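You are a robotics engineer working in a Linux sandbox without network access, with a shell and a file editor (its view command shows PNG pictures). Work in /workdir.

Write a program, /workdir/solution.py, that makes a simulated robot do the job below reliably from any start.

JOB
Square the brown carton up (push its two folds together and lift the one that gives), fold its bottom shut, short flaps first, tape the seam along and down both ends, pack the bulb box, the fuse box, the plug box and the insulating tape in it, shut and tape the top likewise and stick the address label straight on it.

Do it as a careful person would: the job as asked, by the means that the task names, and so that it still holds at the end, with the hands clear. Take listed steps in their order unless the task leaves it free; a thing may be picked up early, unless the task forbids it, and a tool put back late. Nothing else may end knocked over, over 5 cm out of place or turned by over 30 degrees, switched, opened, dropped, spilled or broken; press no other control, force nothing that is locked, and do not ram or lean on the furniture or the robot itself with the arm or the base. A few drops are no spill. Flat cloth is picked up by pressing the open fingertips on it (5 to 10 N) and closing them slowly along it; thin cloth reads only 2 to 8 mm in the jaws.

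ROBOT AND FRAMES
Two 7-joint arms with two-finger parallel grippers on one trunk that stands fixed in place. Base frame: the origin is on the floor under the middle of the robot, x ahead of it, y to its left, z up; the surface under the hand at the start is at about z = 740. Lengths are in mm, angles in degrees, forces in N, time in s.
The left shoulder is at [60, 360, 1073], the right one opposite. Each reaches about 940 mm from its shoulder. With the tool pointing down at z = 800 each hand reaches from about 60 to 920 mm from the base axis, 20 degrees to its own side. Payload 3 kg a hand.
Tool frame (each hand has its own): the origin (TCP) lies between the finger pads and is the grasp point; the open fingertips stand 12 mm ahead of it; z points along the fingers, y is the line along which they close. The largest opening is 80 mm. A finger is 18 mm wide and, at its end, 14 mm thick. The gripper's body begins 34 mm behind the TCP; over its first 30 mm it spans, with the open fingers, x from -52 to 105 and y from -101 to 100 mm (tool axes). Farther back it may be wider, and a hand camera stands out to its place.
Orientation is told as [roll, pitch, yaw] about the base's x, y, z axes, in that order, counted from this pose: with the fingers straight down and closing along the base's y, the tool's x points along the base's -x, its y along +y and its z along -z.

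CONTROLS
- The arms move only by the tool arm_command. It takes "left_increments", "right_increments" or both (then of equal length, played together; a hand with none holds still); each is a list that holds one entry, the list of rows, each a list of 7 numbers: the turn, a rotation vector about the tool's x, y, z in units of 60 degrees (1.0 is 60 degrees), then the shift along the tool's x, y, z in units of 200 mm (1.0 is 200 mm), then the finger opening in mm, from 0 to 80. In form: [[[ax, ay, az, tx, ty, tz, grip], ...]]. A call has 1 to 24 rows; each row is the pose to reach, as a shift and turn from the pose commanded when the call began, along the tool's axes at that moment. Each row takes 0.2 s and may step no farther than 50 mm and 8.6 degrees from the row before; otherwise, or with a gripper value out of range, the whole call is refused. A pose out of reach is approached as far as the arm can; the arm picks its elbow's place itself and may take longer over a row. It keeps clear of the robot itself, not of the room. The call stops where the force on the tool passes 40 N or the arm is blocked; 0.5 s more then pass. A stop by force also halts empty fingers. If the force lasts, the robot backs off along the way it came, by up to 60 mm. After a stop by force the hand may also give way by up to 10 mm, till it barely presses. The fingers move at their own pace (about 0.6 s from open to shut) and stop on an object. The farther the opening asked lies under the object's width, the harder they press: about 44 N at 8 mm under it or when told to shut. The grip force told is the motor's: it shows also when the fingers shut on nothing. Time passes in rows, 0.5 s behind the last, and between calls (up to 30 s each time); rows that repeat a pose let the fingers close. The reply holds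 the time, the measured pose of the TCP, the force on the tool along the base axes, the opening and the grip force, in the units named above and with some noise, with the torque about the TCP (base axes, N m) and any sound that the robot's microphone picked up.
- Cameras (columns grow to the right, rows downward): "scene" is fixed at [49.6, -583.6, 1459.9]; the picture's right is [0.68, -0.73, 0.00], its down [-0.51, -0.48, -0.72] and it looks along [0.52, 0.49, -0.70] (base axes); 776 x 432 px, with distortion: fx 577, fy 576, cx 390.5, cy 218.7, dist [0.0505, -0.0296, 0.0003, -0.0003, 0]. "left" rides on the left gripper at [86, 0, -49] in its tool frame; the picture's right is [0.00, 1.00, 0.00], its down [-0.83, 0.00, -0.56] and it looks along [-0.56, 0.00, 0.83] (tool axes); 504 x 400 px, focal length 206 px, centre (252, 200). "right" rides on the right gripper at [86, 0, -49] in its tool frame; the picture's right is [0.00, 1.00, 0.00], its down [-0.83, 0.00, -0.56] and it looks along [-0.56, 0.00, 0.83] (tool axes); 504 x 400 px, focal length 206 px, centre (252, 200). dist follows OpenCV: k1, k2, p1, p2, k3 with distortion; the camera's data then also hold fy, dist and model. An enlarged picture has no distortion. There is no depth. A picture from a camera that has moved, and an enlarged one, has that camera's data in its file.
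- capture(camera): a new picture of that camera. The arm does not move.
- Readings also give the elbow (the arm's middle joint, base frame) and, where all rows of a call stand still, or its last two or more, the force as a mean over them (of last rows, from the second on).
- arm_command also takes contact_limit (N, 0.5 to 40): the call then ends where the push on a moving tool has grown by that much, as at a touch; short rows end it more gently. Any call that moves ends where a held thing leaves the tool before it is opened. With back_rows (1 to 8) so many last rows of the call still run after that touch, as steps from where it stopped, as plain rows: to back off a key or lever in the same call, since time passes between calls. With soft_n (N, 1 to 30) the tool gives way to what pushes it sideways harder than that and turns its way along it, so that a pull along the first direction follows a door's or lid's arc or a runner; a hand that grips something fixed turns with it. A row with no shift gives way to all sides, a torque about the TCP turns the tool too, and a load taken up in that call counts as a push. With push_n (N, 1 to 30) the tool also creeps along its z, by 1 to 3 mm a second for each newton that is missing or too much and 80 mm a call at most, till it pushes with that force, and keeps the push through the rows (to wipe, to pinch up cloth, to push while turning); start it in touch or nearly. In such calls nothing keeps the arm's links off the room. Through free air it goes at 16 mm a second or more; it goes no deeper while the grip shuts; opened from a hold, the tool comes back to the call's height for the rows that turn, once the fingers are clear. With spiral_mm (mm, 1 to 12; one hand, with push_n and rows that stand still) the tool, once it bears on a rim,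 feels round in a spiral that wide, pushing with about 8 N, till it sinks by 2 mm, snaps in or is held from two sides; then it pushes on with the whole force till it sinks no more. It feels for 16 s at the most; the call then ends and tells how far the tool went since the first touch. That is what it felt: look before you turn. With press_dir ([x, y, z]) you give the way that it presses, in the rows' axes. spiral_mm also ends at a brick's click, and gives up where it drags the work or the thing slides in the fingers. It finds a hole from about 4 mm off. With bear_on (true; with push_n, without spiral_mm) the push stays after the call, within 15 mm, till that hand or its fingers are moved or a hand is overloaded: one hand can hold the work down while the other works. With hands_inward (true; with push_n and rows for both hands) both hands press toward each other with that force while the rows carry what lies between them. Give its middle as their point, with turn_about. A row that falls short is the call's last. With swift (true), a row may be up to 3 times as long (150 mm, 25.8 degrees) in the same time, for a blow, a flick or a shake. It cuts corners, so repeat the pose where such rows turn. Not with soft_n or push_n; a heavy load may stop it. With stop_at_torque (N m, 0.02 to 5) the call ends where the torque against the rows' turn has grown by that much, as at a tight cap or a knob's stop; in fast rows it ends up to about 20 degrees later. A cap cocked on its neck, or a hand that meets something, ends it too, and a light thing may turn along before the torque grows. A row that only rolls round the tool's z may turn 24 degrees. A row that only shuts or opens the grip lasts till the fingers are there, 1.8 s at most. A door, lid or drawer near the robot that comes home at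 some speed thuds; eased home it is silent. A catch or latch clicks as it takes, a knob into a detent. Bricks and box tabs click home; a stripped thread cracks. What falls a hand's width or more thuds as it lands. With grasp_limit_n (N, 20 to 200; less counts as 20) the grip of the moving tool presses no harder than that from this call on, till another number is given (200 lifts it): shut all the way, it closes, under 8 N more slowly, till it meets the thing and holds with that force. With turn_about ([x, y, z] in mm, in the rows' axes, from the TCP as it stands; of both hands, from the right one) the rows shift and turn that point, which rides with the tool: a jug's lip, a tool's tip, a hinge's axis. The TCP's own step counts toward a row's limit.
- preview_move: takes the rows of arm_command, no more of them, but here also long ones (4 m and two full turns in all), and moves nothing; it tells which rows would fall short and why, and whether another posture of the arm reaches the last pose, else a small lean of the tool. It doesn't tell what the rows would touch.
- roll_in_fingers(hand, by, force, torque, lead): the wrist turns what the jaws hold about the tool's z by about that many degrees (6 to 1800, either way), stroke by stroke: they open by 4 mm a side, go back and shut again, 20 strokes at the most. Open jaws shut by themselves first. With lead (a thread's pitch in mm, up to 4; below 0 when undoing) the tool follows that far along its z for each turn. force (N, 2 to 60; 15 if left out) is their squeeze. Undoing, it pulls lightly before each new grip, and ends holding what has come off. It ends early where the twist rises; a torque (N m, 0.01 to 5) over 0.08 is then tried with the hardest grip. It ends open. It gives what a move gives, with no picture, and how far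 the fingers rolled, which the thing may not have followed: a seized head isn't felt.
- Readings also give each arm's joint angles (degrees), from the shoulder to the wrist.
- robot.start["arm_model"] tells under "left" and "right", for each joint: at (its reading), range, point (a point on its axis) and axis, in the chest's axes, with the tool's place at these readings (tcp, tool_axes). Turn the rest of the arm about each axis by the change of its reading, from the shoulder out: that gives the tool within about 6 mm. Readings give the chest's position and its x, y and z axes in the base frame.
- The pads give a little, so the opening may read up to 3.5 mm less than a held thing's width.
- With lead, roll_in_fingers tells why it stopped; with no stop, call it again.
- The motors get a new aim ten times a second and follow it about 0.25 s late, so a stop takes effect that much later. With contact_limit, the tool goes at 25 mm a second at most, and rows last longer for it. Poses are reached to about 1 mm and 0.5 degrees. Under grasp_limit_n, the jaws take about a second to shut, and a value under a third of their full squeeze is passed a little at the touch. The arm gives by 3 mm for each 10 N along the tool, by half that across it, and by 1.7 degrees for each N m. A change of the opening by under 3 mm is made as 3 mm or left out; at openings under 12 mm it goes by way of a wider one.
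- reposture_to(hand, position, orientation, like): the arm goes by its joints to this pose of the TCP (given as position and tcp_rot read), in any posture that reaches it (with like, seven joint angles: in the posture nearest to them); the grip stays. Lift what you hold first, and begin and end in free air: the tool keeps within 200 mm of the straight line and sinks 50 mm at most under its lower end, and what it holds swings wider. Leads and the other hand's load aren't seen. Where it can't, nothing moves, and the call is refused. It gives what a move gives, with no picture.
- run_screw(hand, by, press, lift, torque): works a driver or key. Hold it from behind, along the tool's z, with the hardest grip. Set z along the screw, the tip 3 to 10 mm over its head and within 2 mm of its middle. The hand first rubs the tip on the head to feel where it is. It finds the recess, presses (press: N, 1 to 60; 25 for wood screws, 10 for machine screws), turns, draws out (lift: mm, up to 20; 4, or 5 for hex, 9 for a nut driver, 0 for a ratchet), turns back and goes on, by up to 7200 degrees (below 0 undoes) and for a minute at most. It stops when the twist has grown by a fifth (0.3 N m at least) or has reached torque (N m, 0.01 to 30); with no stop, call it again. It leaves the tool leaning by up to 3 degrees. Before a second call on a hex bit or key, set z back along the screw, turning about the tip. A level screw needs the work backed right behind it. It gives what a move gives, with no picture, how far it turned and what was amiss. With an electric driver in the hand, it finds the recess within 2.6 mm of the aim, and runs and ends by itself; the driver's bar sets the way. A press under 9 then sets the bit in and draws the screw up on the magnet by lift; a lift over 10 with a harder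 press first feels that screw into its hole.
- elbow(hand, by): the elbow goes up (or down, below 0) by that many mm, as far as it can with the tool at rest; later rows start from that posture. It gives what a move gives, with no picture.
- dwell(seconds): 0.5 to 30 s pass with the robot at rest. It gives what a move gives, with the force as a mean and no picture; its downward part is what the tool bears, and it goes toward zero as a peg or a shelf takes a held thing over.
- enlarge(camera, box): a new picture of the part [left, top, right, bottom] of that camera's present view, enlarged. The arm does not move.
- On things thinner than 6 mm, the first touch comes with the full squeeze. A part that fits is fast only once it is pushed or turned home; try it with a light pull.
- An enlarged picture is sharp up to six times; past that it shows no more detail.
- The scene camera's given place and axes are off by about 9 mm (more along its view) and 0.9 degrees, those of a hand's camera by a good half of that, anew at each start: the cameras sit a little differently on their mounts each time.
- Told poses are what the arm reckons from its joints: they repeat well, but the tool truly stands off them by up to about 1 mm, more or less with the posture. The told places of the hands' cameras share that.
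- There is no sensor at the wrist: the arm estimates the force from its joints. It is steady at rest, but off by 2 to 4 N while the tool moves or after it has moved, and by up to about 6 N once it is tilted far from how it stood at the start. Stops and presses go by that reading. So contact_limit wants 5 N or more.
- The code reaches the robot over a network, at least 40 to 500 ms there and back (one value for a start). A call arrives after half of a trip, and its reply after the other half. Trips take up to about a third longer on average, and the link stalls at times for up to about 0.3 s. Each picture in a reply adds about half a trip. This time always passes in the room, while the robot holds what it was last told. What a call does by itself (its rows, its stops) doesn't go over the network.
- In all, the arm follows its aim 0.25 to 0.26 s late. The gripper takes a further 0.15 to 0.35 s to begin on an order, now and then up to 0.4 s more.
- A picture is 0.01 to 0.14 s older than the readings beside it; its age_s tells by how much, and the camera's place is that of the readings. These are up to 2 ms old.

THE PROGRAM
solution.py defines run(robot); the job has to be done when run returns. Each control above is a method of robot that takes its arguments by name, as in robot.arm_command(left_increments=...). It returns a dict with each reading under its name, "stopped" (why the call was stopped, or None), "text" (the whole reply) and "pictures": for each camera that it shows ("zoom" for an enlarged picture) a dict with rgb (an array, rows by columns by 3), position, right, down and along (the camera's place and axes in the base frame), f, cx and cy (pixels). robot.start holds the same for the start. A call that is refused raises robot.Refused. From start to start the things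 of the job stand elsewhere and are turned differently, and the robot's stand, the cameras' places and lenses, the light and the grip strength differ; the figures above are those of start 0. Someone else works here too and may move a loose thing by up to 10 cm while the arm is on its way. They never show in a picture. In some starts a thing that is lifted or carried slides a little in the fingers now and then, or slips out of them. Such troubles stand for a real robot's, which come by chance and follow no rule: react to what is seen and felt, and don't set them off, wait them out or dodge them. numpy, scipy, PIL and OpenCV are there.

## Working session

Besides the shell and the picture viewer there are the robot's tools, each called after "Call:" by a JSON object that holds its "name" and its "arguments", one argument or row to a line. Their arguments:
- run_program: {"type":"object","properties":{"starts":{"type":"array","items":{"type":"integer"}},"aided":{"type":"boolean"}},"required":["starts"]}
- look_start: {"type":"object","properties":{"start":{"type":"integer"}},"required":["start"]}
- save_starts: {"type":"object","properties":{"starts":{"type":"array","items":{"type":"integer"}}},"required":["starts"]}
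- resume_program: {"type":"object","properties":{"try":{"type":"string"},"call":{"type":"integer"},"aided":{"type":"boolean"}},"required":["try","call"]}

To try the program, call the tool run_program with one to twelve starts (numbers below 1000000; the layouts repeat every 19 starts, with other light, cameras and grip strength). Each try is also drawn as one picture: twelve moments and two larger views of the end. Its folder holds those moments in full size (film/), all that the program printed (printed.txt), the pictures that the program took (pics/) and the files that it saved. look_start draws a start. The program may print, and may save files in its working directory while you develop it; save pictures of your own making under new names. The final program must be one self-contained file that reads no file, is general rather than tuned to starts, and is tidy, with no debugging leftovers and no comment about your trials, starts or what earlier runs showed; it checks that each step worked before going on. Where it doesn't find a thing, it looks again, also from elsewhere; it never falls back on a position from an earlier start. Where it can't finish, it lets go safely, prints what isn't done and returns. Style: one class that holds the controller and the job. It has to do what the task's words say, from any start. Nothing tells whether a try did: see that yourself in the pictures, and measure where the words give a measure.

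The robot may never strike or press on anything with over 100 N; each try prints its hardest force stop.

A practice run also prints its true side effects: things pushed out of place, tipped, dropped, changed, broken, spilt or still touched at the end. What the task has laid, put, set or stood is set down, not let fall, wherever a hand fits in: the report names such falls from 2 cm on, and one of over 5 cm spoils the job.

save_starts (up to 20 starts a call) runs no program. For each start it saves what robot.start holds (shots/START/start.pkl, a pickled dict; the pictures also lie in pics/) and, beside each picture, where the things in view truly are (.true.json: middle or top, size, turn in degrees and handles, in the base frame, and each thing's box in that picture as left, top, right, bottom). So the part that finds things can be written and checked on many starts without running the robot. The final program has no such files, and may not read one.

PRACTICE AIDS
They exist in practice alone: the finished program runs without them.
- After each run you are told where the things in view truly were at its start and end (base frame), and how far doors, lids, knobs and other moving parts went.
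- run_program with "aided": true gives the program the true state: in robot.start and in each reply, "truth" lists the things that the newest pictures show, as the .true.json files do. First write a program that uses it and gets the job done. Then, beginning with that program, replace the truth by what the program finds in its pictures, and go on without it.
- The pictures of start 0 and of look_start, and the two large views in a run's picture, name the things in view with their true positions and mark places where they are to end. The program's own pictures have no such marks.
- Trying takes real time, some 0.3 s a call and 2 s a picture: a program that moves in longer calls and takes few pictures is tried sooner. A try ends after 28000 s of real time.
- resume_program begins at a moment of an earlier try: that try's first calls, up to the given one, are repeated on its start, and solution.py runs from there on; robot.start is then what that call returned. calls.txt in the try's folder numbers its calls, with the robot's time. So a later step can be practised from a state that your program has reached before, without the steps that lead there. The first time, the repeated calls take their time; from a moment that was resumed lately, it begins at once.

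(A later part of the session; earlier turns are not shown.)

View /workdir/v/chk2.png

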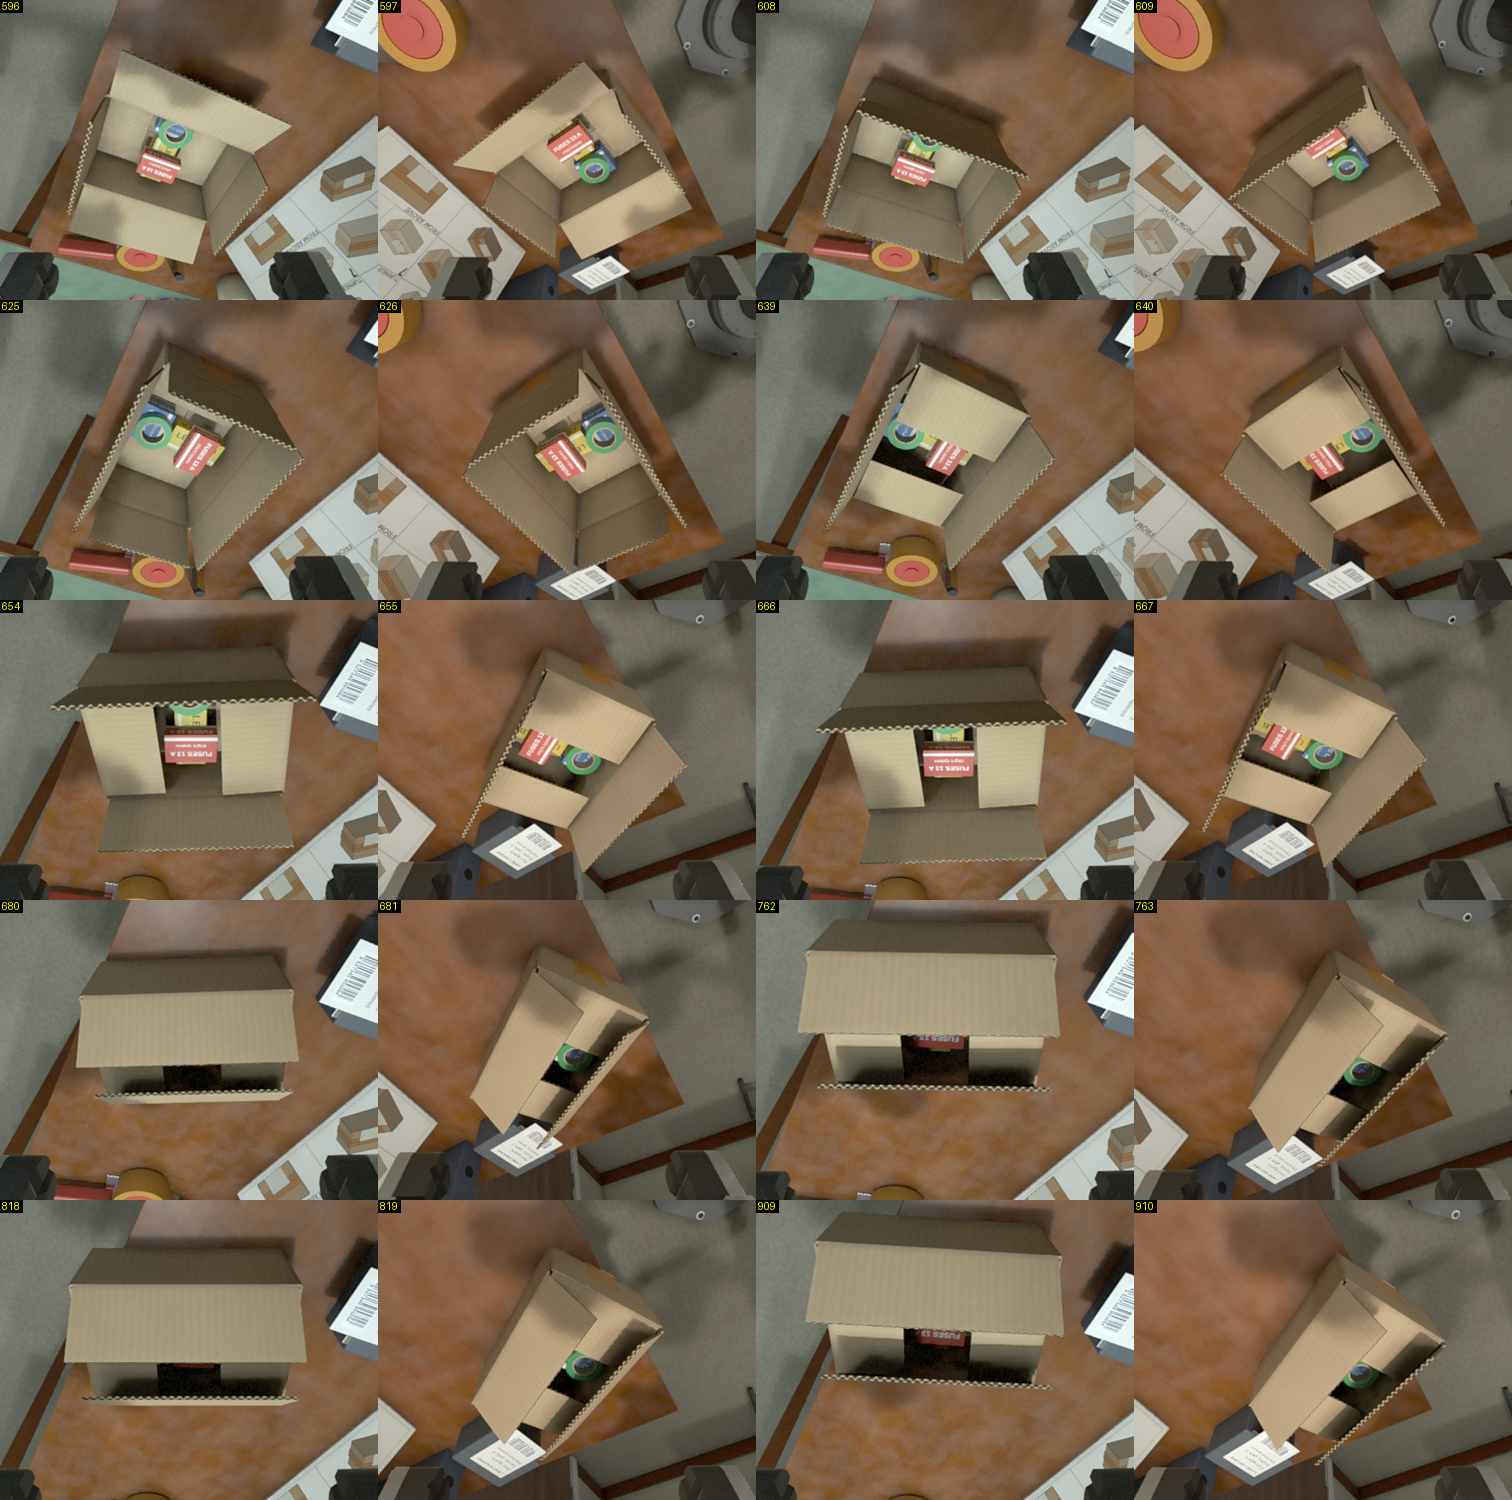

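Call:
{"name": "save_starts", "arguments": {
  "starts": [165]
}}

```text
shots/165: start.pkl, pics/000_scene.true.json, pics/000_right.true.json, pics/000_left.true.json
```

```bash
cd /workdir && sed -n 660,765p runs/124_start165/calls.txt | tr '\n' ';' ; cat mk.py; cat src/dev.py | head -120
```

```text
660 1381.9 s arm_command;661 1383.2 s arm_command;662 1384.5 s arm_command;663 1385.9 s arm_command;664 1388.0 s arm_command;665 1390.1 s arm_command;666 1391.5 s arm_command;667 1393.4 s arm_command;668 1396.5 s arm_command;669 1398.0 s arm_command;670 1399.4 s arm_command;671 1400.7 s arm_command;672 1402.0 s arm_command;673 1403.3 s arm_command;674 1404.7 s arm_command;675 1406.0 s arm_command;676 1407.3 s arm_command;677 1408.7 s arm_command;678 1410.0 s arm_command;679 1411.3 s arm_command;680 1412.7 s arm_command;681 1414.0 s arm_command;682 1417.3 s arm_command;683 1419.0 s dwell;684 1423.2 s arm_command;685 1427.3 s arm_command;686 1429.1 s reposture_to;687 1430.7 s reposture_to;688 1432.3 s reposture_to;689 1434.5 s reposture_to;690 1435.9 s reposture_to;691 1437.3 s reposture_to;692 1438.7 s reposture_to;693 1440.1 s reposture_to;694 1442.1 s arm_command;695 1445.6 s arm_command;696 1448.5 s arm_command;697 1450.1 s arm_command;698 1452.5 s arm_command;699 1452.7 s enlarge;700 1455.7 s reposture_to;701 1457.7 s reposture_to;702 1459.8 s arm_command;703 1460.0 s enlarge;704 1460.3 s enlarge;705 1463.1 s reposture_to;706 1465.0 s reposture_to;707 1465.2 s enlarge;708 1467.1 s arm_command;709 1469.8 s arm_command;710 1471.5 s arm_command;711 1473.7 s arm_command;712 1475.8 s arm_command;713 1477.8 s arm_command;714 1480.5 s arm_command;715 1483.4 s reposture_to;716 1485.3 s reposture_to;717 1487.8 s reposture_to;718 1489.7 s reposture_to;719 1491.9 s reposture_to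;720 1493.3 s reposture_to;721 1495.0 s reposture_to;722 1496.4 s reposture_to;723 1497.9 s reposture_to;724 1500.0 s reposture_to;725 1501.6 s reposture_to;726 1503.2 s reposture_to;727 1504.2 s reposture_to;728 1505.1 s arm_command;729 1505.3 s enlarge;730 1507.4 s reposture_to;731 1509.0 s reposture_to;732 1511.0 s reposture_to;733 1512.7 s reposture_to;734 1513.6 s arm_command;735 1514.7 s arm_command;736 1515.8 s arm_command;737 1517.5 s dwell;738 1521.7 s arm_command;739 1523.6 s reposture_to;740 1525.7 s reposture_to;741 1527.6 s reposture_to;742 1529.6 s reposture_to;743 1531.0 s reposture_to;744 1533.2 s reposture_to;745 1534.7 s reposture_to;746 1536.2 s reposture_to;747 1537.6 s reposture_to;748 1539.5 s arm_command;749 1543.0 s arm_command;750 1545.9 s arm_command;751 1547.6 s arm_command;752 1549.9 s arm_command;753 1550.1 s enlarge;754 1553.0 s reposture_to;755 1554.8 s reposture_to;756 1557.1 s arm_command;757 1557.3 s enlarge;758 1557.7 s enlarge;759 1561.0 s reposture_to;760 1563.0 s reposture_to;761 1563.3 s enlarge;762 1565.3 s arm_command;763 1568.0 s arm_command;764 1569.8 s arm_command;765 1571.9 s arm_command;"""mk.py [final] [last=N] [n=PHASES] [from=RUNDIR:PHASE,...] [exp=file]"""
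import sys,json,pickle,base64,glob
A=dict(a.split('=') if '=' in a else (a,1) for a in sys.argv[1:])
src=''.join(open('src/'+f+'.py').read() for f in('a_head','b_motion','c_vision','c2_find','d_job'))
if 'final' not in A:
    C={}
    if 'last' in A: C['last']=int(A['last'])
    if 'from' in A:
        C['many']=[]
        for x in A['from'].split(','):
            r,p=x.split(':'); d=sorted(glob.glob(f'runs/{r}*'),key=len)[0]; n,st=pickle.load(open(f'{d}/state{p}.pkl','rb'))
            p=int(p)+(int(p)>5 and r<'078'); st['lies']['tape gun']={1:0,-1:180}.get(st['lies']['tape gun'],st['lies']['tape gun'])
            c=dict(first=int(p),call=n,state=base64.b64encode(pickle.dumps(st)).decode(),key=[float(v) for h in('left','right') for v in st['aim'][h][0]])
            if 'n' in A: c['last']=int(p)+int(A['n'])-1
            C['many'].append(c); print(d.split('/')[1],'call',n)
    X=json.load(open('truth19.json'))
    src+=f"\nCFG={C!r}\nGUNS={ {int(k):v['red tape gun']['centre'][:2] for k,v in X.items()}!r}\n"+open('src/dev.py').read()
    if 'exp' in A: src+=open(A['exp']).read()
compile(src,'solution.py','exec'); open('solution.py','w').write(src)


# ======================= development only =======================
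import os, pickle, base64, time, traceback, re
np.set_printoptions(linewidth=250, suppress=True, precision=1)
class Logged:
    def __init__(s, robot):
        s._r = robot; s.start = robot.start; s.Refused = robot.Refused; s.f = open('log.txt', 'w'); s.n = CFG.get('call', 0); s.truth = {}
        s._t(robot.start)
    def _t(s, r):
        t = r.get('truth')
        if t:
            for x in (t['things'] if isinstance(t, dict) else t): s.truth[x['name'].replace('brown carton ', '')] = dict(x, n=s.n)
    def note(s, *a): print('#', re.sub(r' +', ' ', ' '.join(map(str, a))).replace('[ ', '[').replace('. ', ' ').replace('.]', ']'), file=s.f, flush=True)
    def __getattr__(s, name):
        fn = getattr(s._r, name)
        def call(**kw):
            s.n += 1
            try: r = fn(**kw)
            except Exception as e:
                print(s.n, name, 'EXC', e, file=s.f, flush=True); raise
            s._t(r)
            hs = [h for h in HANDS if h + '_increments' in kw or kw.get('hand') == h] or (HANDS if name == 'dwell' else [])
            o = {k: v for k, v in kw.items() if 'incr' not in k and k not in ('position', 'orientation', 'like', 'hand', 'box')}
            line = f"{s.n} {name[:7]} t{r.get('time') or 0:.0f} {o or ''} {'STOP ' + r['stopped'] if r.get('stopped') else ''}"
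            I = lambda v: [int(round(x)) for x in v]
            for h in hs: line += f" |{h[0]} {I(r[h+'_position'])} {I(r[h+'_tcp_rot'])} F{I(r[h+'_force'])} T{r[h+'_torque']} w{r[h+'_gripper_width']} g{r[h+'_grip_force']:.0f} q{I(r[h+'_joint angles'])}".replace(', ', ' ')
            extra = [l for l in r['text'].split('\n') if l and not l.startswith(('time', 'left_', 'right_', 'chest', 'left joints', 'right joints', 'truth', 'stops so far'))]
            if extra and name not in ('capture', 'enlarge'): line += ' >>' + ' / '.join(extra)[:300]
            print(line, file=s.f, flush=True)
            return r
        return call
STATE = ('aim', 'loads', 'mounts', 'things', 'places', 'desk', 'stance', 'skew', 'flaps', 'lens', 'chains', 'layout', 'lies', 'packed')
class Dev(Packer):
    def __init__(s, robot):
        s.L = Logged(robot); s.log = s.L.note; s.saved = []
        if 'state' in CFG:
            st = pickle.loads(base64.b64decode(CFG['state'])); s.chain_of = lambda start, h: st['chains'][h]
            s.L.start = dict(CFG['start'], pictures=st['lens'])
            Packer.__init__(s, s.L); s.__dict__.update(st); s.packed = set(s.packed)
            if 'label' in s.things: s.note('label', s.places['label'])
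        else:
            Packer.__init__(s, s.L); s.layout = None
    def true_place(s, name):
        t = s.L.truth.get({'tape gun': 'red tape gun', 'label': 'address label', 'leaflet': 'carton leaflet', 'carton': 'brown carton'}.get(name, name))
        if not t: return None
        c, yaw = vec(*t['centre']), t['yaw']
        if name == 'tape gun': c = c - 55 * heading(yaw) - 18 * cos(t.get('tilt', 0)) * heading(yaw + 90)
        if name == 'label': yaw += 90
        if name == 'leaflet': yaw += 90; c = c - 96 * heading(yaw)
        if name == 'carton':
            b = s.L.truth.get('back wall')
            if not b or b['n'] != t['n']: return None
            c = (c + b['centre']) / 2
        return vec(c[0], c[1], yaw)
    def error(s, name):
        t = s.true_place(name)
        if t is None: return vec(0, 0, 0)
        e = s.places[name] - t; e[2] = wrap(e[2], 180) * (name != 'insulating tape'); return e
    def angles_now(s):
        T = {k: v for k, v in s.L.truth.items() if v['n'] >= s.L.n - 1 and 'now' in v}
        side = 'bottom' if s.stance == 'inverted' else 'top'
        g = lambda k: '%.0f' % T[k]['now'] if k in T else '-'
        c = s.L.truth.get('brown carton', {})
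        return 'W' + '/'.join(g(k + ' wall') for k in ('left', 'back', 'right')) + ' F' + '/'.join(g(f'{k} {side} flap') for k in ('front', 'right', 'back', 'left')) + f" z{c.get('centre', [0] * 3)[2]} tilt{c.get('tilt')}"
    def peek(s, tag='', camera='right'):
        s.L.capture(camera=camera); s.log('peek', tag, s.angles_now())
    def look(s, hand, *a, **k):
        v = Packer.look(s, hand, *a, **k); v['n'] = s.L.n; return v
    def keep(s, tag, views, **extra):
        pickle.dump(dict(extra, views=[{k: (x.astype(np.uint8) if k == 'rgb' else x) for k, x in v.items() if k not in ('chroma', 'likeness')} for v in views],
                         state={k: getattr(s, k) for k in STATE}, truth=s.L.truth), open(f'v{s.L.n:03d}_{tag}.pkl', 'wb'))
    def survey(s):
        Packer.survey(s)
        t = s.L.truth.get('red tape gun')
        if t: s.layout = min(GUNS, key=lambda k: np.abs(vec(*GUNS[k]) - t['centre'][:2]).sum())
        s.log('survey layout', s.layout, 'desk', s.desk, *[f'{n}{s.error(n)}' for n in s.places if np.abs(s.error(n)).max() > 2.5])
        return True
    def measure_carton(s, views, *a, **g):
        s.keep('carton', views, args=a, guess=g); r = Packer.measure_carton(s, views, *a, **g); s.q.append('%s%.2f' % (g['stance'][:2], r[0])); return r
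    def see_carton(s, *o):
        s.q = []; before = (o[0] if o else {}).get('place', s.places['carton'])
        try: Packer.see_carton(s, *o)
        finally: s.log('carton', s.stance, s.places['carton'], 'moved', s.places['carton'] - before, 'err', s.error('carton'), 'skew %.1f' % s.skew, s.flaps.round(), *s.q, s.angles_now())
    def locate(s, views, *a, **k):
        r = Packer.locate(s, views, *a, **k); s.quality = r[0]; s.best_q = max(r[0], getattr(s, 'best_q', 0) * (views is getattr(s, 'last_views', None))); s.last_views = views; return r
    def find_near(s, hand, name, *a, **k):
        b = s.places[name]; r = Packer.find_near(s, hand, name, *a, **k); s.log('near', name, r, s.places[name] - b, s.places[name], 'err', s.error(name), 'q%.2f' % s.quality)
        s.keep('near', s.last_views, name=name)
        return r
    def find_again(s, name):
        s.log('again', name)
        try: Packer.find_again(s, name)
        finally: s.keep('again', getattr(s, 'last_views', []), name=name); s.log('again', name, s.places[name], s.lies.get(name), 'tilt', s.L.truth.get('red tape gun' if name == 'tape gun' else name, {}).get('tilt'), 'q%.2f' % getattr(s, 'best_q', 0), 'err', s.error(name), 'packed' * (name in s.packed))
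    def see_goods(s, in_doubt):
        Packer.see_goods(s, in_doubt)
        bad = [f'ERR {n} {s.error(n)}' for n in GOODS if n in s.things and np.abs(s.error(n)[:2]).max() > 8]
        if bad: s.log('goods', *bad)
    def find_inside(s, views, name):
        s.keep('inside', views, name=name); r = Packer.find_inside(s, views, name); t = s.L.truth.get(name)
        s.log('inside', name, r, (vec(*t['centre']) - s.places['carton'] * (1, 1, 0)) @ yawed(s.places['carton'][2]) if t else '', t and t['n'] == s.L.n); return r
    def slide_in_jaws(s, name, hand, place, height):
        r = s.keeping('held', Packer.slide_in_jaws, name, hand, place, height, name=name, place=place, height=height, pose=s.pose(hand)); t = s.L.truth.get(name)
        pass
        s.log('slide', name, r[:2], 'true', (vec(*t['centre']) - place * (1, 1, 0))[:2] if t and t['n'] == s.L.n else None); return r
    def keeping(s, tag, fn, *a, **extra):
        look = s.look
        def keep(*b):
            v = look(*b); s.keep(tag, [v], **extra); return v
        s.look = keep
        try: return fn(s, *a)
        finally: del s.look
    def see_gun(s):
        r = s.keeping('gun', Packer.see_gun, pose=s.pose('right'), seat=s.seat)
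        t = s.L.truth.get('red tape gun'); p, a = s.pose('right'); tr = None
        if t and t['n'] == s.L.n:
            c, h = (vec(*t['centre']) - p) @ a, (vec(*t['handles'][0]) - p) @ a
            piv = np.degrees(np.arctan2(c[2] - h[2], h[0] - c[0])); o = c - about(LEFT, piv) @ vec(-55, 18, 0); tr = vec(o[0], o[2], piv)
        s.log('gun', r, s.seat, 'true', tr, 'g%.0f' % s.now['right_grip_force']); return r
    def tape_seen(s, end):
```

```bash
cd /workdir && python3 mk.py && wc -l solution.py && sed -n 120,200p src/dev.py
```

```text
2573 solution.py
    def tape_seen(s, end):
        r = s.keeping('tape', Packer.tape_seen, end, end=end); s.log('tape', end, r[0], r[1]); return r
    def label_seen(s):
        r = s.keeping('label', Packer.label_seen); t = s.true_place('label'); f = s.frame_of(False)
        s.log('label', r, 'true', None if t is None else (t - f) @ yawed(f[2]), s.L.truth.get('address label', {}).get('centre')); return r
    def press_tail(s, *a):
        n = s.rips; r = Packer.press_tail(s, *a); s.log('tail pry', r, 'rips', s.rips - n, 'w', s.opening('right')); return r
    def feel(s, hand, *a):
        r = Packer.feel(s, hand, *a); s.log('felt', r, 'w', s.opening(hand)); return r
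    def station(s, *a, **k):
        p = Packer.station(s, *a, **k); s.log('station', p); return p
    def right_gun(s): s.log('RIGHT', s.lies['tape gun']); Packer.right_gun(s)
    def retrace(s): s.log('RETRACE'); Packer.retrace(s)
    def let_go(s):
        s.log('LETGO', s.held and s.held[:2])
        try: Packer.let_go(s)
        except Exception as e: s.log('FAIL', repr(e)[:150], '/'.join(f'{f.name}:{f.lineno}' for f in traceback.extract_tb(e.__traceback__)[1:])); raise
    def steps(s):
        def wrapped(i, name, step):
            def go():
                if not os.path.exists(f'state{i}.pkl'):
                    pickle.dump((s.L.n, {k: v for k, v in s.__dict__.items() if k not in ('robot', 'L', 'log', 'now', 'saved', 'chain_of', 'last_views', 'trail') and not callable(v)}), open(f'state{i}.pkl', 'wb'))
                s.log('PHASE', i, name)
                try: r = step()
                except Exception as e:
                    s.log('FAIL', repr(e)[:150], '/'.join(f'{f.name}:{f.lineno}' for f in traceback.extract_tb(e.__traceback__)[1:])); raise
                if not r: s.log('NOT OK')
                return r
            return name, go
        a, b = CFG.get('first', 0), CFG.get('last', 99)
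        return [wrapped(i, *x) if i <= b else wrapped(i, x[0], lambda: True) for i, x in enumerate(Packer.steps(s)) if a <= i <= b + 1]
def run(robot):
    if 'many' in CFG:
        r = CFG['start'] = dict(robot.start, **robot.dwell(seconds=0.5))
        CFG.update(min(CFG['many'], key=lambda c: np.abs(np.r_[r['left_position'], r['right_position']] - c['key']).sum())); CFG['call'] += 1
    try: globals().get('Exp', Dev)(robot).run()
    except Exception as e: print('CRASH', repr(e)[:200], '/'.join(f'{f.name}:{f.lineno}' for f in traceback.extract_tb(e.__traceback__)[-3:]))
```

Call:
{"name": "run_program", "arguments": {
  "starts": [165,168,170],
  "aided": true
}}

```text
start 165: the program ran to its end; ended at 285 s after 147 calls; force stops 0; side effects: none; picture: runs/126_start165/film.png
truly, at the start (base frame, mm): brown carton middle [621.0, -154.0, 742.0], turned -91.0 degrees; bulb box middle [577.0, 95.0, 760.0], turned 3.0 degrees; brown carton inside top [576.0, -153.0, 818.0], turned -91.0 degrees; fuse box middle [505.0, 190.0, 752.0], turned -87.0 degrees; plug box middle [641.0, 180.0, 760.0], turned -59.0 degrees; insulating tape middle [575.0, 21.0, 749.0], turned -105.0 degrees; address label middle [738.0, 99.0, 815.0], turned -82.0 degrees; brown carton back bottom flap middle [529.0, -302.0, 751.0], turned to 0.0 degrees (shut 90.0, open 0.0); brown carton right bottom flap middle [533.0, -337.0, 744.0], turned to -0.0 degrees (shut 90.0, open 0.0); brown carton front bottom flap middle [532.0, -152.0, 742.0], turned to 0.0 degrees (shut 90.0, open 0.0); brown carton left bottom flap middle [537.0, -117.0, 748.0], turned to 0.0 degrees (shut 90.0, open 0.0); brown carton back wall middle [618.0, -304.0, 751.0], turned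 to 178.0 degrees (shut 90.0, open 0.0); brown carton right wall middle [618.0, -339.0, 744.0], turned to 2.0 degrees (shut 90.0, open 0.0); brown carton left wall middle [622.0, -119.0, 748.0], turned to 2.0 degrees (shut 90.0, open 0.0); brown carton back top flap middle [707.0, -305.0, 751.0], turned to 0.0 degrees (shut 90.0, open 0.0); label feeder middle [764.0, 102.0, 777.0], turned -82.0 degrees
truly, at the end (base frame, mm): brown carton middle [534.0, -296.0, 742.0], turned -100.0 degrees; bulb box middle [577.0, 95.0, 760.0], turned 3.0 degrees; fuse box middle [505.0, 190.0, 752.0], turned -87.0 degrees; plug box middle [641.0, 180.0, 760.0], turned -59.0 degrees; insulating tape middle [575.0, 21.0, 749.0], turned -105.0 degrees; address label middle [738.0, 99.0, 815.0], turned -82.0 degrees; brown carton back bottom flap middle [439.0, -325.0, 888.0], turned to 0.6 degrees (shut 90.0, open 0.0); brown carton right bottom flap middle [427.0, -414.0, 814.0], turned to -0.1 degrees (shut 90.0, open 0.0); brown carton back wall middle [527.0, -341.0, 888.0], turned to 107.8 degrees (shut 90.0, open 0.0); brown carton right wall middle [511.0, -428.0, 815.0], turned to 72.2 degrees (shut 90.0, open 0.0); brown carton back top flap middle [614.0, -356.0, 888.0], turned to 0.0 degrees (shut 90.0, open 0.0); brown carton right top flap middle [595.0, -443.0, 814.0], turned to -0.0 degrees (shut 90.0, open 0.0)
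truly, parts that move: brown carton back bottom flap turns from 90 (shut) to 0 (open) degrees: 0 at the start, 0 to 0.6 on the way, 0.6 at the end; brown carton right bottom flap turns from 90 (shut) to 0 (open) degrees: -0 at the start, -0.1 to -0 on the way, -0.1 at the end; brown carton front bottom flap turns from 90 (shut) to 0 (open) degrees: 0 at the start, 0 to 0 on the way, -0 at the end; brown carton left bottom flap turns from 90 (shut) to 0 (open) degrees: 0 at the start, 0 to 0.4 on the way, 0.3 at the end; brown carton back wall turns from 90 (shut) to 0 (open) degrees: 178 at the start, 48.4 to 178 on the way, 107.8 at the end; brown carton right wall turns from 90 (shut) to 0 (open) degrees: 2 at the start, 2 to 131.6 on the way, 72.2 at the end; brown carton left wall turns from 90 (shut) to 0 (open) degrees: 2 at the start, 2 to 131.6 on the way, 72.2 at the end; brown carton back top flap turns from 90 (shut) to 0 (open) degrees: 0 at the start, 0 to 0 on the way, 0 at the end
Trouble: the carton did not stay square
solution.py:1321: RuntimeWarning: invalid value encountered in multiply
  return touching(place * (1, 1, 0) + yawed(place[2]) @ spot + (top + height) * UP,
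solution.py:293: RuntimeWarning: invalid value encountered in subtract
  count = int(max(max(np.linalg.norm(goal[0] - last[hand][0]) / step,
Trouble: cannot convert float NaN to integer
Trouble: cannot convert float NaN to integer
Trouble: cannot convert float NaN to integer
Not done: squaring the carton, standing it up, folding the short bottom flaps, folding the long bottom flaps, taping the bottom, putting the tape gun back, tipping it on end, tipping it upright, spreading the flaps, packing the bulb box, packing the fuse box, packing the plug box, packing the insulating tape, raising the flaps, folding the short top flaps, folding the long top flaps, taping the top, sticking the label on, putting the tape gun back.

start 168: the program ran to its end; ended at 1377 s after 696 calls; force stops 0; side effects: none; picture: runs/126_start168/film.png
truly, at the start (base frame, mm): brown carton middle [476.0, -148.0, 742.0], turned -96.0 degrees; bulb box middle [393.0, 10.0, 760.0], turned -4.0 degrees; brown carton inside top [431.0, -143.0, 818.0], turned -96.0 degrees; fuse box middle [368.0, 87.0, 752.0], turned -72.0 degrees; plug box middle [477.0, 128.0, 760.0], turned 150.0 degrees; insulating tape middle [503.0, 10.0, 749.0], turned 90.0 degrees; address label middle [608.0, 75.0, 815.0], turned -90.0 degrees; brown carton back top flap middle [548.0, -307.0, 751.0], turned to 0.0 degrees (shut 90.0, open 0.0); brown carton front top flap middle [564.0, -158.0, 742.0], turned to 0.0 degrees (shut 90.0, open 0.0); brown carton left top flap middle [564.0, -122.0, 748.0], turned to 0.0 degrees (shut 90.0, open 0.0); brown carton back wall middle [459.0, -297.0, 751.0], turned to 178.0 degrees (shut 90.0, open 0.0); brown carton right top flap middle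 [540.0, -341.0, 744.0], turned to -0.0 degrees (shut 90.0, open 0.0); brown carton left wall middle [480.0, -113.0, 748.0], turned to 2.0 degrees (shut 90.0, open 0.0); brown carton right wall middle [455.0, -332.0, 744.0], turned to 2.0 degrees (shut 90.0, open 0.0); box file middle [863.0, 65.0, 890.0], turned -88.0 degrees; brown carton back bottom flap middle [371.0, -287.0, 751.0], turned to 0.0 degrees (shut 90.0, open 0.0)
truly, at the end (base frame, mm): brown carton middle [484.0, -196.0, 792.0], turned 30.0 degrees; plug box middle [503.0, -221.0, 763.0], turned 29.0 degrees; insulating tape middle [502.0, -222.0, 793.0], turned -150.0 degrees; address label middle [511.0, -227.0, 845.0], turned -60.0 degrees; brown carton left top flap middle [460.0, -297.0, 839.0], turned to 89.9 degrees (shut 90.0, open 0.0); red tape gun middle [520.0, -576.0, 769.0], turned 10.0 degrees; brown carton left wall middle [427.0, -317.0, 792.0], turned to 88.0 degrees (shut 90.0, open 0.0); brown carton back top flap middle [545.0, -294.0, 843.0], turned to 89.5 degrees (shut 90.0, open 0.0)
truly, parts that move: brown carton back top flap turns from 90 (shut) to 0 (open) degrees: 0 at the start, -87.7 to 89.5 on the way, 89.5 at the end; brown carton front top flap turns from 90 (shut) to 0 (open) degrees: 0 at the start, -86.5 to 90.3 on the way, 90.2 at the end; brown carton left top flap turns from 90 (shut) to 0 (open) degrees: 0 at the start, 0 to 146.4 on the way, 89.9 at the end; brown carton back wall turns from 90 (shut) to 0 (open) degrees: 178 at the start, 46.1 to 178 on the way, 91.9 at the end; brown carton right top flap turns from 90 (shut) to 0 (open) degrees: -0 at the start, -0 to 148 on the way, 89.9 at the end; brown carton left wall turns from 90 (shut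) to 0 (open) degrees: 2 at the start, 2 to 133.9 on the way, 88 at the end; brown carton right wall turns from 90 (shut) to 0 (open) degrees: 2 at the start, 2 to 133.9 on the way, 88 at the end; brown carton back bottom flap turns from 90 (shut) to 0 (open) degrees: 0 at the start, -0.1 to 90.3 on the way, 90 at the end

start 170: the program ran to its end; ended at 1492 s after 743 calls; force stops 1, the hardest at 41 N; side effects: none; picture: runs/126_start170/film.png
truly, at the start (base frame, mm): brown carton middle [406.0, -115.0, 742.0], turned -95.0 degrees; bulb box middle [368.0, 110.0, 760.0], turned 101.0 degrees; brown carton inside top [362.0, -111.0, 818.0], turned -95.0 degrees; fuse box middle [310.0, 211.0, 752.0], turned -88.0 degrees; plug box middle [416.0, 237.0, 760.0], turned -5.0 degrees; insulating tape middle [454.0, 72.0, 749.0], turned 72.0 degrees; address label middle [573.0, 119.0, 815.0], turned -84.0 degrees; brown carton back top flap middle [483.0, -271.0, 751.0], turned to 0.0 degrees (shut 90.0, open 0.0); brown carton right top flap middle [476.0, -306.0, 744.0], turned to -0.0 degrees (shut 90.0, open 0.0); brown carton front top flap middle [495.0, -122.0, 742.0], turned to 0.0 degrees (shut 90.0, open 0.0); brown carton left top flap middle [494.0, -86.0, 748.0], turned to 0.0 degrees (shut 90.0, open 0.0); brown carton back wall middle [394.0, -264.0, 751.0], turned to 178.0 degrees (shut 90.0, open 0.0); label feeder middle [599.0, 121.0, 777.0], turned -84.0 degrees; brown carton right wall middle [391.0, -299.0, 744.0], turned to 2.0 degrees (shut 90.0, open 0.0); brown carton left wall middle [409.0, -80.0, 748.0], turned to 2.0 degrees (shut 90.0, open 0.0); carton leaflet middle [800.0, -195.0, 873.0],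 turned -85.0 degrees
truly, at the end (base frame, mm): brown carton middle [481.0, -129.0, 792.0], turned 40.0 degrees; bulb box middle [549.0, -207.0, 764.0], turned -50.0 degrees; brown carton inside top [530.0, -187.0, 748.0], turned 40.0 degrees; fuse box middle [550.0, -209.0, 796.0], turned -140.0 degrees; plug box middle [502.0, -151.0, 763.0], turned 39.0 degrees; insulating tape middle [502.0, -153.0, 793.0], turned -126.0 degrees; address label middle [513.0, -155.0, 845.0], turned -50.0 degrees; red tape gun middle [467.0, -466.0, 769.0], turned 9.0 degrees
truly, parts that move: brown carton back top flap turns from 90 (shut) to 0 (open) degrees: 0 at the start, -87.9 to 90.3 on the way, 90.2 at the end; brown carton right top flap turns from 90 (shut) to 0 (open) degrees: -0 at the start, -0 to 146.5 on the way, 90 at the end; brown carton front top flap turns from 90 (shut) to 0 (open) degrees: 0 at the start, -87.7 to 90.3 on the way, 90.3 at the end; brown carton left top flap turns from 90 (shut) to 0 (open) degrees: 0 at the start, 0 to 147.2 on the way, 90 at the end; brown carton back wall turns from 90 (shut) to 0 (open) degrees: 178 at the start, 46.3 to 178 on the way, 91.6 at the end; brown carton right wall turns from 90 (shut) to 0 (open) degrees: 2 at the start, 2 to 133.7 on the way, 88.4 at the end; brown carton left wall turns from 90 (shut) to 0 (open) degrees: 2 at the start, 2 to 133.7 on the way, 88.4 at the end; brown carton back bottom flap turns from 90 (shut) to 0 (open) degrees: 0 at the start, -0.1 to 90.3 on the way, 90 at the end
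Backing off: stopped in row 4 (right hand): the force on the tool passed its limit at 41 N (the readings are from after the stop); the commanded pose is now the measured one
```

```bash
cd /workdir && grep '^# ' runs/126_start165/log.txt | cut -c1-260; echo; grep -E '^# .*(FAIL|NOT OK|RETRACE)|STOP' runs/126_start170/log.txt runs/126_start168/log.txt | cut -c1-300; sed -n 1,206p src/d_job.py
```

```text
# PHASE 0 finding the things
# survey layout 13 desk 447.0 label[144.7 -310.2 -10.9]
# PHASE 1 squaring the carton
# station [552 -228.3 20 ]
# carton lying [555.6 -225 -68.9] moved [3.6 3.3 1.1] err [0 0 0] skew 88.0 [0 0 -0 -0] ly0.87 W2/178/2 F0/-/0/0 z742.0 tilt0
# station [537 -228.3 -10 ]
# carton lying [543 -230.9 -99.8] moved [6 -2.6 0.2] err [0 0 0] skew 88.0 [0 0 0 0] ly0.93 ly0.17 W2/178/2 F0/-/0/0 z742.0 tilt0
# station [543 -230.9 -9.8]
# carton lying [529.5 -319.4 -99.8] moved [-1.6 -19.5 -0 ] err [0 0 0] skew 17.6 [-6 5 2 -1] ly0.46 ly0.89 ly0.39 W72/108/72 F-/-0/0/0 z742.0 tilt0
# FAIL RuntimeError('the carton did not stay square') square_up:1369
# LETGO None
# carton lying [529.3 -319 -100 ] moved [-0.2 0.4 -0.2] err [-1.2 -0.5 -0 ] skew 17.9 [-3 6 3 2] ly0.87 W72/108/72 F-/-0/0/0 z742.0 tilt0
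# PHASE 1 squaring the carton
# station [537 -252.3 -10 ]
# FAIL ValueError('cannot convert float NaN to integer') square_up:1364/dragging:1330/cost_of:1263/rate:621/rows_between:293
# LETGO None
# carton lying [529.1 -319.1 -99.9] moved [-0.2 -0 0.2] err [-1.4 -0.6 0.1] skew 17.9 [-3 0 2 18] ly0.88 W72/108/72 F-/-0/0/0 z742.0 tilt0
# PHASE 1 squaring the carton
# station [537 -252.3 -10 ]
# FAIL ValueError('cannot convert float NaN to integer') square_up:1364/dragging:1330/cost_of:1263/rate:621/rows_between:293
# LETGO None
# carton lying [529.1 -319.2 -99.8] moved [-0.1 -0.1 0.1] err [-1.4 -0.7 0.2] skew 17.9 [-0 6 3 19] ly0.88 W72/108/72 F-/-0/0/0 z742.0 tilt0
# PHASE 1 squaring the carton
# station [537 -252.3 -10 ]
# FAIL ValueError('cannot convert float NaN to integer') square_up:1364/dragging:1330/cost_of:1263/rate:621/rows_between:293
# LETGO None
# carton lying [529 -319.4 -99.8] moved [-0 -0.2 -0 ] err [-1.5 -0.9 0.2] skew 17.7 [-0 11 3 19] ly0.87 W72/108/72 F-/-0/0/0 z742.0 tilt0

runs/126_start170/log.txt:64 arm_com t106  STOP stopped in row 4 (right hand): the force on the tool passed its limit at 41 N (the readings are from after the stop); the commanded pose is now the measured one |l [408 -76 763] [0 4 -90] F[0 -1 1] T[0.16 -0.04 0.04] w12.2 g0 q[34 36 16 120 -24 30 -21]
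runs/126_start170/log.txt:# RETRACE
runs/126_start170/log.txt:# RETRACE
runs/126_start170/log.txt:448 arm_com t891 {'contact_limit': 14} STOP stopped in row 19 (right hand): the force on the tool changed by as much as was asked; the commanded pose now lies on the row's line, as far along as the tool got |r [556 -146 793] [0 29 -91] F[0 -1 4] T[-0.23 -0.04 -0.1] w59.0 g2
runs/126_start170/log.txt:449 arm_com t893 {'contact_limit': 17} STOP stopped in row 5 (right hand): the force on the tool changed by as much as was asked; the commanded pose now lies on the row's line, as far along as the tool got |r [556 -147 792] [0 28 -91] F[-4 -1 4] T[-0.2 -0.15 -0.17] w59.0 g2
runs/126_start168/log.txt:406 arm_com t806 {'contact_limit': 14} STOP stopped in row 19 (right hand): the force on the tool changed by as much as was asked; the commanded pose now lies on the row's line, as far along as the tool got |r [564 -265 794] [0 30 -91] F[-2 -1 0] T[0.1 -0.03 -0.01] w58.8 g2
runs/126_start168/log.txt:407 arm_com t807 {'contact_limit': 17} STOP stopped in row 5 (right hand): the force on the tool changed by as much as was asked; the commanded pose now lies on the row's line, as far along as the tool got |r [565 -268 793] [0 29 -91] F[-4 -4 5] T[-0.07 0.15 -0.12] w58.8 g2
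runs/126_start168/log.txt:594 arm_com t1215 {'contact_limit': 12} STOP stopped in row 13 (right hand): the force on the tool changed by as much as was asked; the commanded pose now lies on the row's line, as far along as the tool got |r [483 -599 791] [0 -26 10] F[-2 -1 -3] T[0.13 -0.34 0.28] w21.8 
runs/126_start168/log.txt:595 arm_com t1217 {'contact_limit': 15} STOP stopped in row 4 (right hand): the force on the tool changed by as much as was asked; the commanded pose now lies on the row's line, as far along as the tool got |r [484 -600 791] [0 -26 10] F[-2 0 -4] T[-0.02 -0.24 0.16] w21.8 g
    # ------------------------------------------------------------------ where to work

    def frame_of(self, across):
        """The carton's place, with the yaw of the way ahead: along its length, or across it."""
        x, y, yaw = self.places['carton']
        return vec(x, y, wrap(yaw + 90 * across, 180))

    def station(self, outline, depth, works, arriving, gap=(25, 4), turns=(-10, 0, 10, 20, 30)):
        """The best place for the carton.  There its outline is clear of other things, it has so much depth of
        desk on the robot's side, and the arms can do the works, even if it comes to stand a little off.  Works are
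        legs laid out round the origin, or functions that rate places.  Arriving rates the way to one place."""
        def rated(work, places, tries):
            return work(places) if callable(work) else self.rate(work, places, tries)[0]

        here = self.places['carton']
        xs = np.arange(self.desk + depth - 10, self.places['leaflet'][0] - 80, 15)
        ys = self.places['leaflet'][1] + np.arange(-240, 241, 24)
        places = np.array([*itertools.product(xs, ys, turns), self.frame_of(True), self.frame_of(False)])
        costs = (penalty(self.room_on_way(outline, places, places, 1), *gap)
                 + penalty(places[:, 0] - self.desk - depth, 15, -15) + NO_GO * (np.abs(places[:, 2]) > 55)
                 + 0.01 * np.linalg.norm(places[:, :2] - here[:2], axis=1) + 0.02 * np.abs(places[:, 2]))
        for work in works:
            fit = costs < min(NO_GO, costs.min() + 40)
            costs[~fit] += NO_GO
            if fit.any():
                costs[fit] += rated(work, places[fit], 20)
        least, best = 2 * NO_GO, None
        for index in costs.argsort()[:80]:
            if costs[index] > min(least - 4, NO_GO):
                break
            way = arriving(places[index])
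            if way < NO_GO and costs[index] + way < least:
                around = places[index] + np.array([(4, 4, 3), (4, -4, -3), (-4, 4, -3), (-4, -4, 3)])
                risk = np.mean(sum(rated(work, around, 40) for work in works) >= NO_GO)
                if costs[index] + way + 40 * risk < least:
                    least, best = costs[index] + way + 40 * risk, places[index]
        if best is None:
            raise RuntimeError('no room on the desk')
        return best

    def room_on_way(self, outline, starts, ends, count=10, name='carton'):
        """The least gap between an outline of a thing and the others, on straight ways."""
        places = np.linspace(*np.broadcast_arrays(starts, ends), count)
        return gaps(laid_out(outline + 10 * UP, places), self.obstacles(name)).min((0, -1))

    def way_cost(self, outline, start, end, name='carton'):
        """How near a thing comes to the others on its way."""
        now, least = (self.room_on_way(outline, start, goal, name=name) for goal in (start, end))
        return penalty(least, 20, min(5, now - 3))

    def work(self, legs, **outcome):
        """Runs legs on the carton and measures what came of it.  If they are cut short, the hands go back."""
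        self.stage(legs)
        try:
            self.play(legs)
        except RuntimeError as trouble:
            print(f'Backing off: {trouble}')
            self.retrace()
            self.see_carton({}, outcome)
            self.see_goods(in_doubt=True)
        else:
            self.see_carton(outcome, {})
            self.see_goods(in_doubt=False)

    def cost_of(self, legs, but=('carton',)):
        return self.rate(legs, [ORIGIN], 40, but=but)[0][0]

    @staticmethod
    def circle(radius):
        return np.array([radius * ring / 4 * heading(turn)
                         for ring in (1, 2, 3, 4) for turn in range(0, 360, 60 // ring)])

    @staticmethod
    def rectangle(ahead, aside):
        shares = np.linspace(-1, 1, 11)
        return np.array([(ahead * a, aside * b, 0) for a in shares for b in shares])

    # ------------------------------------------------------------------ squaring

    @staticmethod
    def fold_pose(hand, opened, lift, lean, force, slide):
        """The fingers' sides on one fold of the lying carton.  Its walls are opened by an angle, its long
        lower wall is lifted by another, and the corner that it stands on has slid so far to the right."""
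        corner = vec(0, -35 - slide, TABLE + 3.2)
        folds = {'left': corner + 2 * HALF_LENGTH * vec(0, cos(lift), sin(lift)),
                 'right': corner + 2 * HALF_WIDTH * vec(0, -cos(opened - lift), sin(opened - lift))}
        axes = leaning(hand, lean[hand == 'right']) @ yawed(90 * SIDE[hand])
        squeeze = SIDE[hand] * unit(folds['right'] - folds['left']) * force / 2.75
        spot = vec(-8.7 - 3.3 * min(1, 1.3 * sin(min(opened, 90))), 0, 9.5 if hand == 'left' else 5)
        return touching(folds[hand] + squeeze, axes, spot, 40)

    def squaring(self):
        """Push the two folds together and lift the one that gives, past square, for the card springs back."""
        def over(hand, height):
            return shifted(self.fold_pose(hand, 2, 0, (0, 0), -14, 0), height * UP)

        def away(hand, aside, height):
            return shifted(self.fold_pose(hand, 90, 11, (38, 0), -4, 145), vec(0, SIDE[hand] * aside, height))

        def arc(rows, step, wait=0):
            return both(self.fold_pose, rows, step=step, turn=4, wait=wait)

        return [both(over, [(140,), (60,)], step=25), both(over, [(16,)], step=5, options={'contact_limit': 15}),
                both(over, [(0,)], step=4, hold=1),
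                both(self.fold_pose, [(2, 0, (0, 0), 31, 0)], step=3),
                arc([(4, 0, (0, 0), 31, 0), (7, 0, (0, 0), 28, 0), (10, 0, (0, 0), 22, 0), (15, 1, (0, 0), 14, 0),
                     (20, 2, (0, 0), 8, 0)], 4),
                arc([(30, 5, (3, 0), 5, 10), (50, 12, (10, 0), 2, 40), (70, 22, (18, 0), 2, 70),
                     (90, 32, (26, 0), 1, 100), (110, 38, (35, 0), 1, 120), (120, 40, (40, 0), 1, 130),
                     (133, 47, (47, 7), 1, 130)], 8, 20),
                arc([(120, 40, (40, 0), 1, 130), (100, 28, (40, 0), 0, 140), (90, 20, (38, 0), 0, 145)], 8),
                arc([(90, 11, (38, 0), 0, 145)], 5),
                both(away, [(0, 0), (16, 3)], step=4), both(away, [(30, 60), (45, 170)], step=20)]

    def dragging(self, start, end):
        """Slide the flat carton under the fingertips of both hands."""
        across = heading(90 - (start[2] + end[2]) / 2)
        flat = placed(self.shape_of('carton'), (0, 0, -90))

        def press(hand, place, height, apart, nearer):
            spot = np.clip(SIDE[hand] * apart * across + nearer * np.cross(UP, across), (-100, -160, 0), (100, 160, 0))
            spot += TABLE * UP
            top = 50 - 50 * ray_depths(spot + 50 * UP, spot + vec(20, 0, 0) * [[-1], [0], [1]], flat).min()
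            return touching(place * (1, 1, 0) + yawed(place[2]) @ spot + (top + height) * UP,
                            yawed(-90 * SIDE[hand]) @ FINGERS_DOWN @ about(LEFT, 4), vec(0, 0, 12.5), 12)

        def legs(*spread):
            return [both(press, [(start, 130, *spread), (start, 15, *spread)]),
                    both(press, [(start, -3.5, *spread)], step=4, hold=1),
                    both(press, [(place, -3.5, *spread) for place in np.linspace(start, end, 7)], step=5),
                    both(press, [(end, 15, *spread)], step=6), both(press, [(end, 130, *spread)])]

        return min((legs(apart, nearer) for apart in (140, 115) for nearer in (0, 55)), key=self.cost_of)

    def room_to_slide(self, starts, ends):
        """The flat carton's least gap from other things and from the desk's edge, on straight ways."""
        return np.minimum(self.room_on_way(self.rectangle(126, 187), starts, ends),
                          np.minimum(starts, ends)[..., 0] - self.desk - 50)

    def next_slide(self, here, goal):
        """Where to slide the flat carton first on a free way to the goal; None if there is no such way."""
        needed = min(self.room_to_slide(here, here) - 2, 6)
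        if self.room_to_slide(here, goal) < needed:
            vias = (here + goal) / 2 + np.random.default_rng(3).normal(size=(400, 3)) * (45, 60, 25)
            vias = vias[self.room_to_slide(here, vias) > needed]
            rooms = self.room_to_slide(vias, goal)
            if not (rooms > needed).any():
                return None
            goal = vias[(np.minimum(rooms, 20) - 0.02 * np.abs(vias - goal).sum(1) - NO_GO * (rooms < needed)).argmax()]
        return here + (goal - here) / np.ceil(abs(goal[2] - here[2]) / 50 + 1e-6)

    def square_up(self):
        works = [self.squaring(), at_place(self.standing_up(ORIGIN, ORIGIN)[:2], (0, -70, 0))]
        for _ in range(8):
            here = vec(*self.places['carton'][:2], wrap(self.places['carton'][2] + 90))

            def sliding(place):
                if np.abs(place - here).max() < 1:
                    return 0
                end = self.next_slide(here, place)
                return NO_GO if end is None else 8 + 5 * (np.abs(end - place).max() > 1)

            goal = self.station(self.rectangle(126, 187), 85, works, sliding, (8, -8))
            if np.abs(goal - here).max() < 1:
                break
            end = self.next_slide(here, goal)
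            self.work(self.dragging(here, end), place=end - (0, 0, 90))
        else:
            raise RuntimeError('the flat carton does not slide')
        self.work(at_place(self.squaring(), here), place=here - 70 * heading(here[2] + 90) - (0, 0, 90), skew=0)
        if 12 < abs(self.skew) < 80:
            raise RuntimeError('the carton did not stay square')
        return abs(self.skew) < 12

    # ------------------------------------------------------------------ turning the carton

    @staticmethod
    def pad_pose(hand, place, level, half, lean, tilt, offset):
        """The edge of the outer finger's pad on a side wall; the offset from the middle tilts with the hand."""
        turn = yawed(place[2]) @ about(LEFT, tilt)
        point = vec(place[0], place[1], level) + turn @ (offset + SIDE[hand] * half * LEFT)
        return touching(point, turn @ leaning(hand, lean), vec(0, SIDE[hand] * 40, 12), 80)

    def standing_up(self, start, end):
        """Take the lying carton by its end walls and stand it on its far flaps."""
        low, high = MIDDLE_LEVEL['lying'], MIDDLE_LEVEL['inverted']
        grip = HALF_LENGTH - 0.5

        def pads(hand, place, level, half, tilt):
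            return self.pad_pose(hand, place, level, half, 40, tilt, about(LEFT, 15) @ UP * 47)

        swing = [(start + share * (end - start), TABLE + (low - TABLE) * cos(90 * share)
                  + (high - TABLE) * sin(90 * share) + (22 if share < 1 else 10), grip, 90 * share - 15)
                 for share in np.linspace(0, 1, 10)]
        return [both(pads, [(start, low + 100, 130, -15), (start, low, 130, -15)]),
                both(pads, [(start, low, grip, -15)], step=4, hold=2), both(pads, swing, step=20, turn=5),
                both(pads, [(end, high, grip, 75)], step=4, hold=1), both(pads, [(end, high, 126, 75)], step=5),
                both(pads, [(end, high + 150, 135, 75), (end, high + 170, 145, 55)])]

    def stand_up(self):
        start = self.frame_of(True)
        end = self.station(self.circle(140), 85, [self.short_folding('inverted'), self.standing_up(ORIGIN, ORIGIN)[3:]],
                           lambda place: self.cost_of(self.standing_up(start, place))
                           + self.way_cost(self.rectangle(120, 114), start, place))
        self.work(self.standing_up(start, end), stance='inverted', place=end - (0, 0, 90), skew=0, flaps=OPEN)
        return self.stance == 'inverted'
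```

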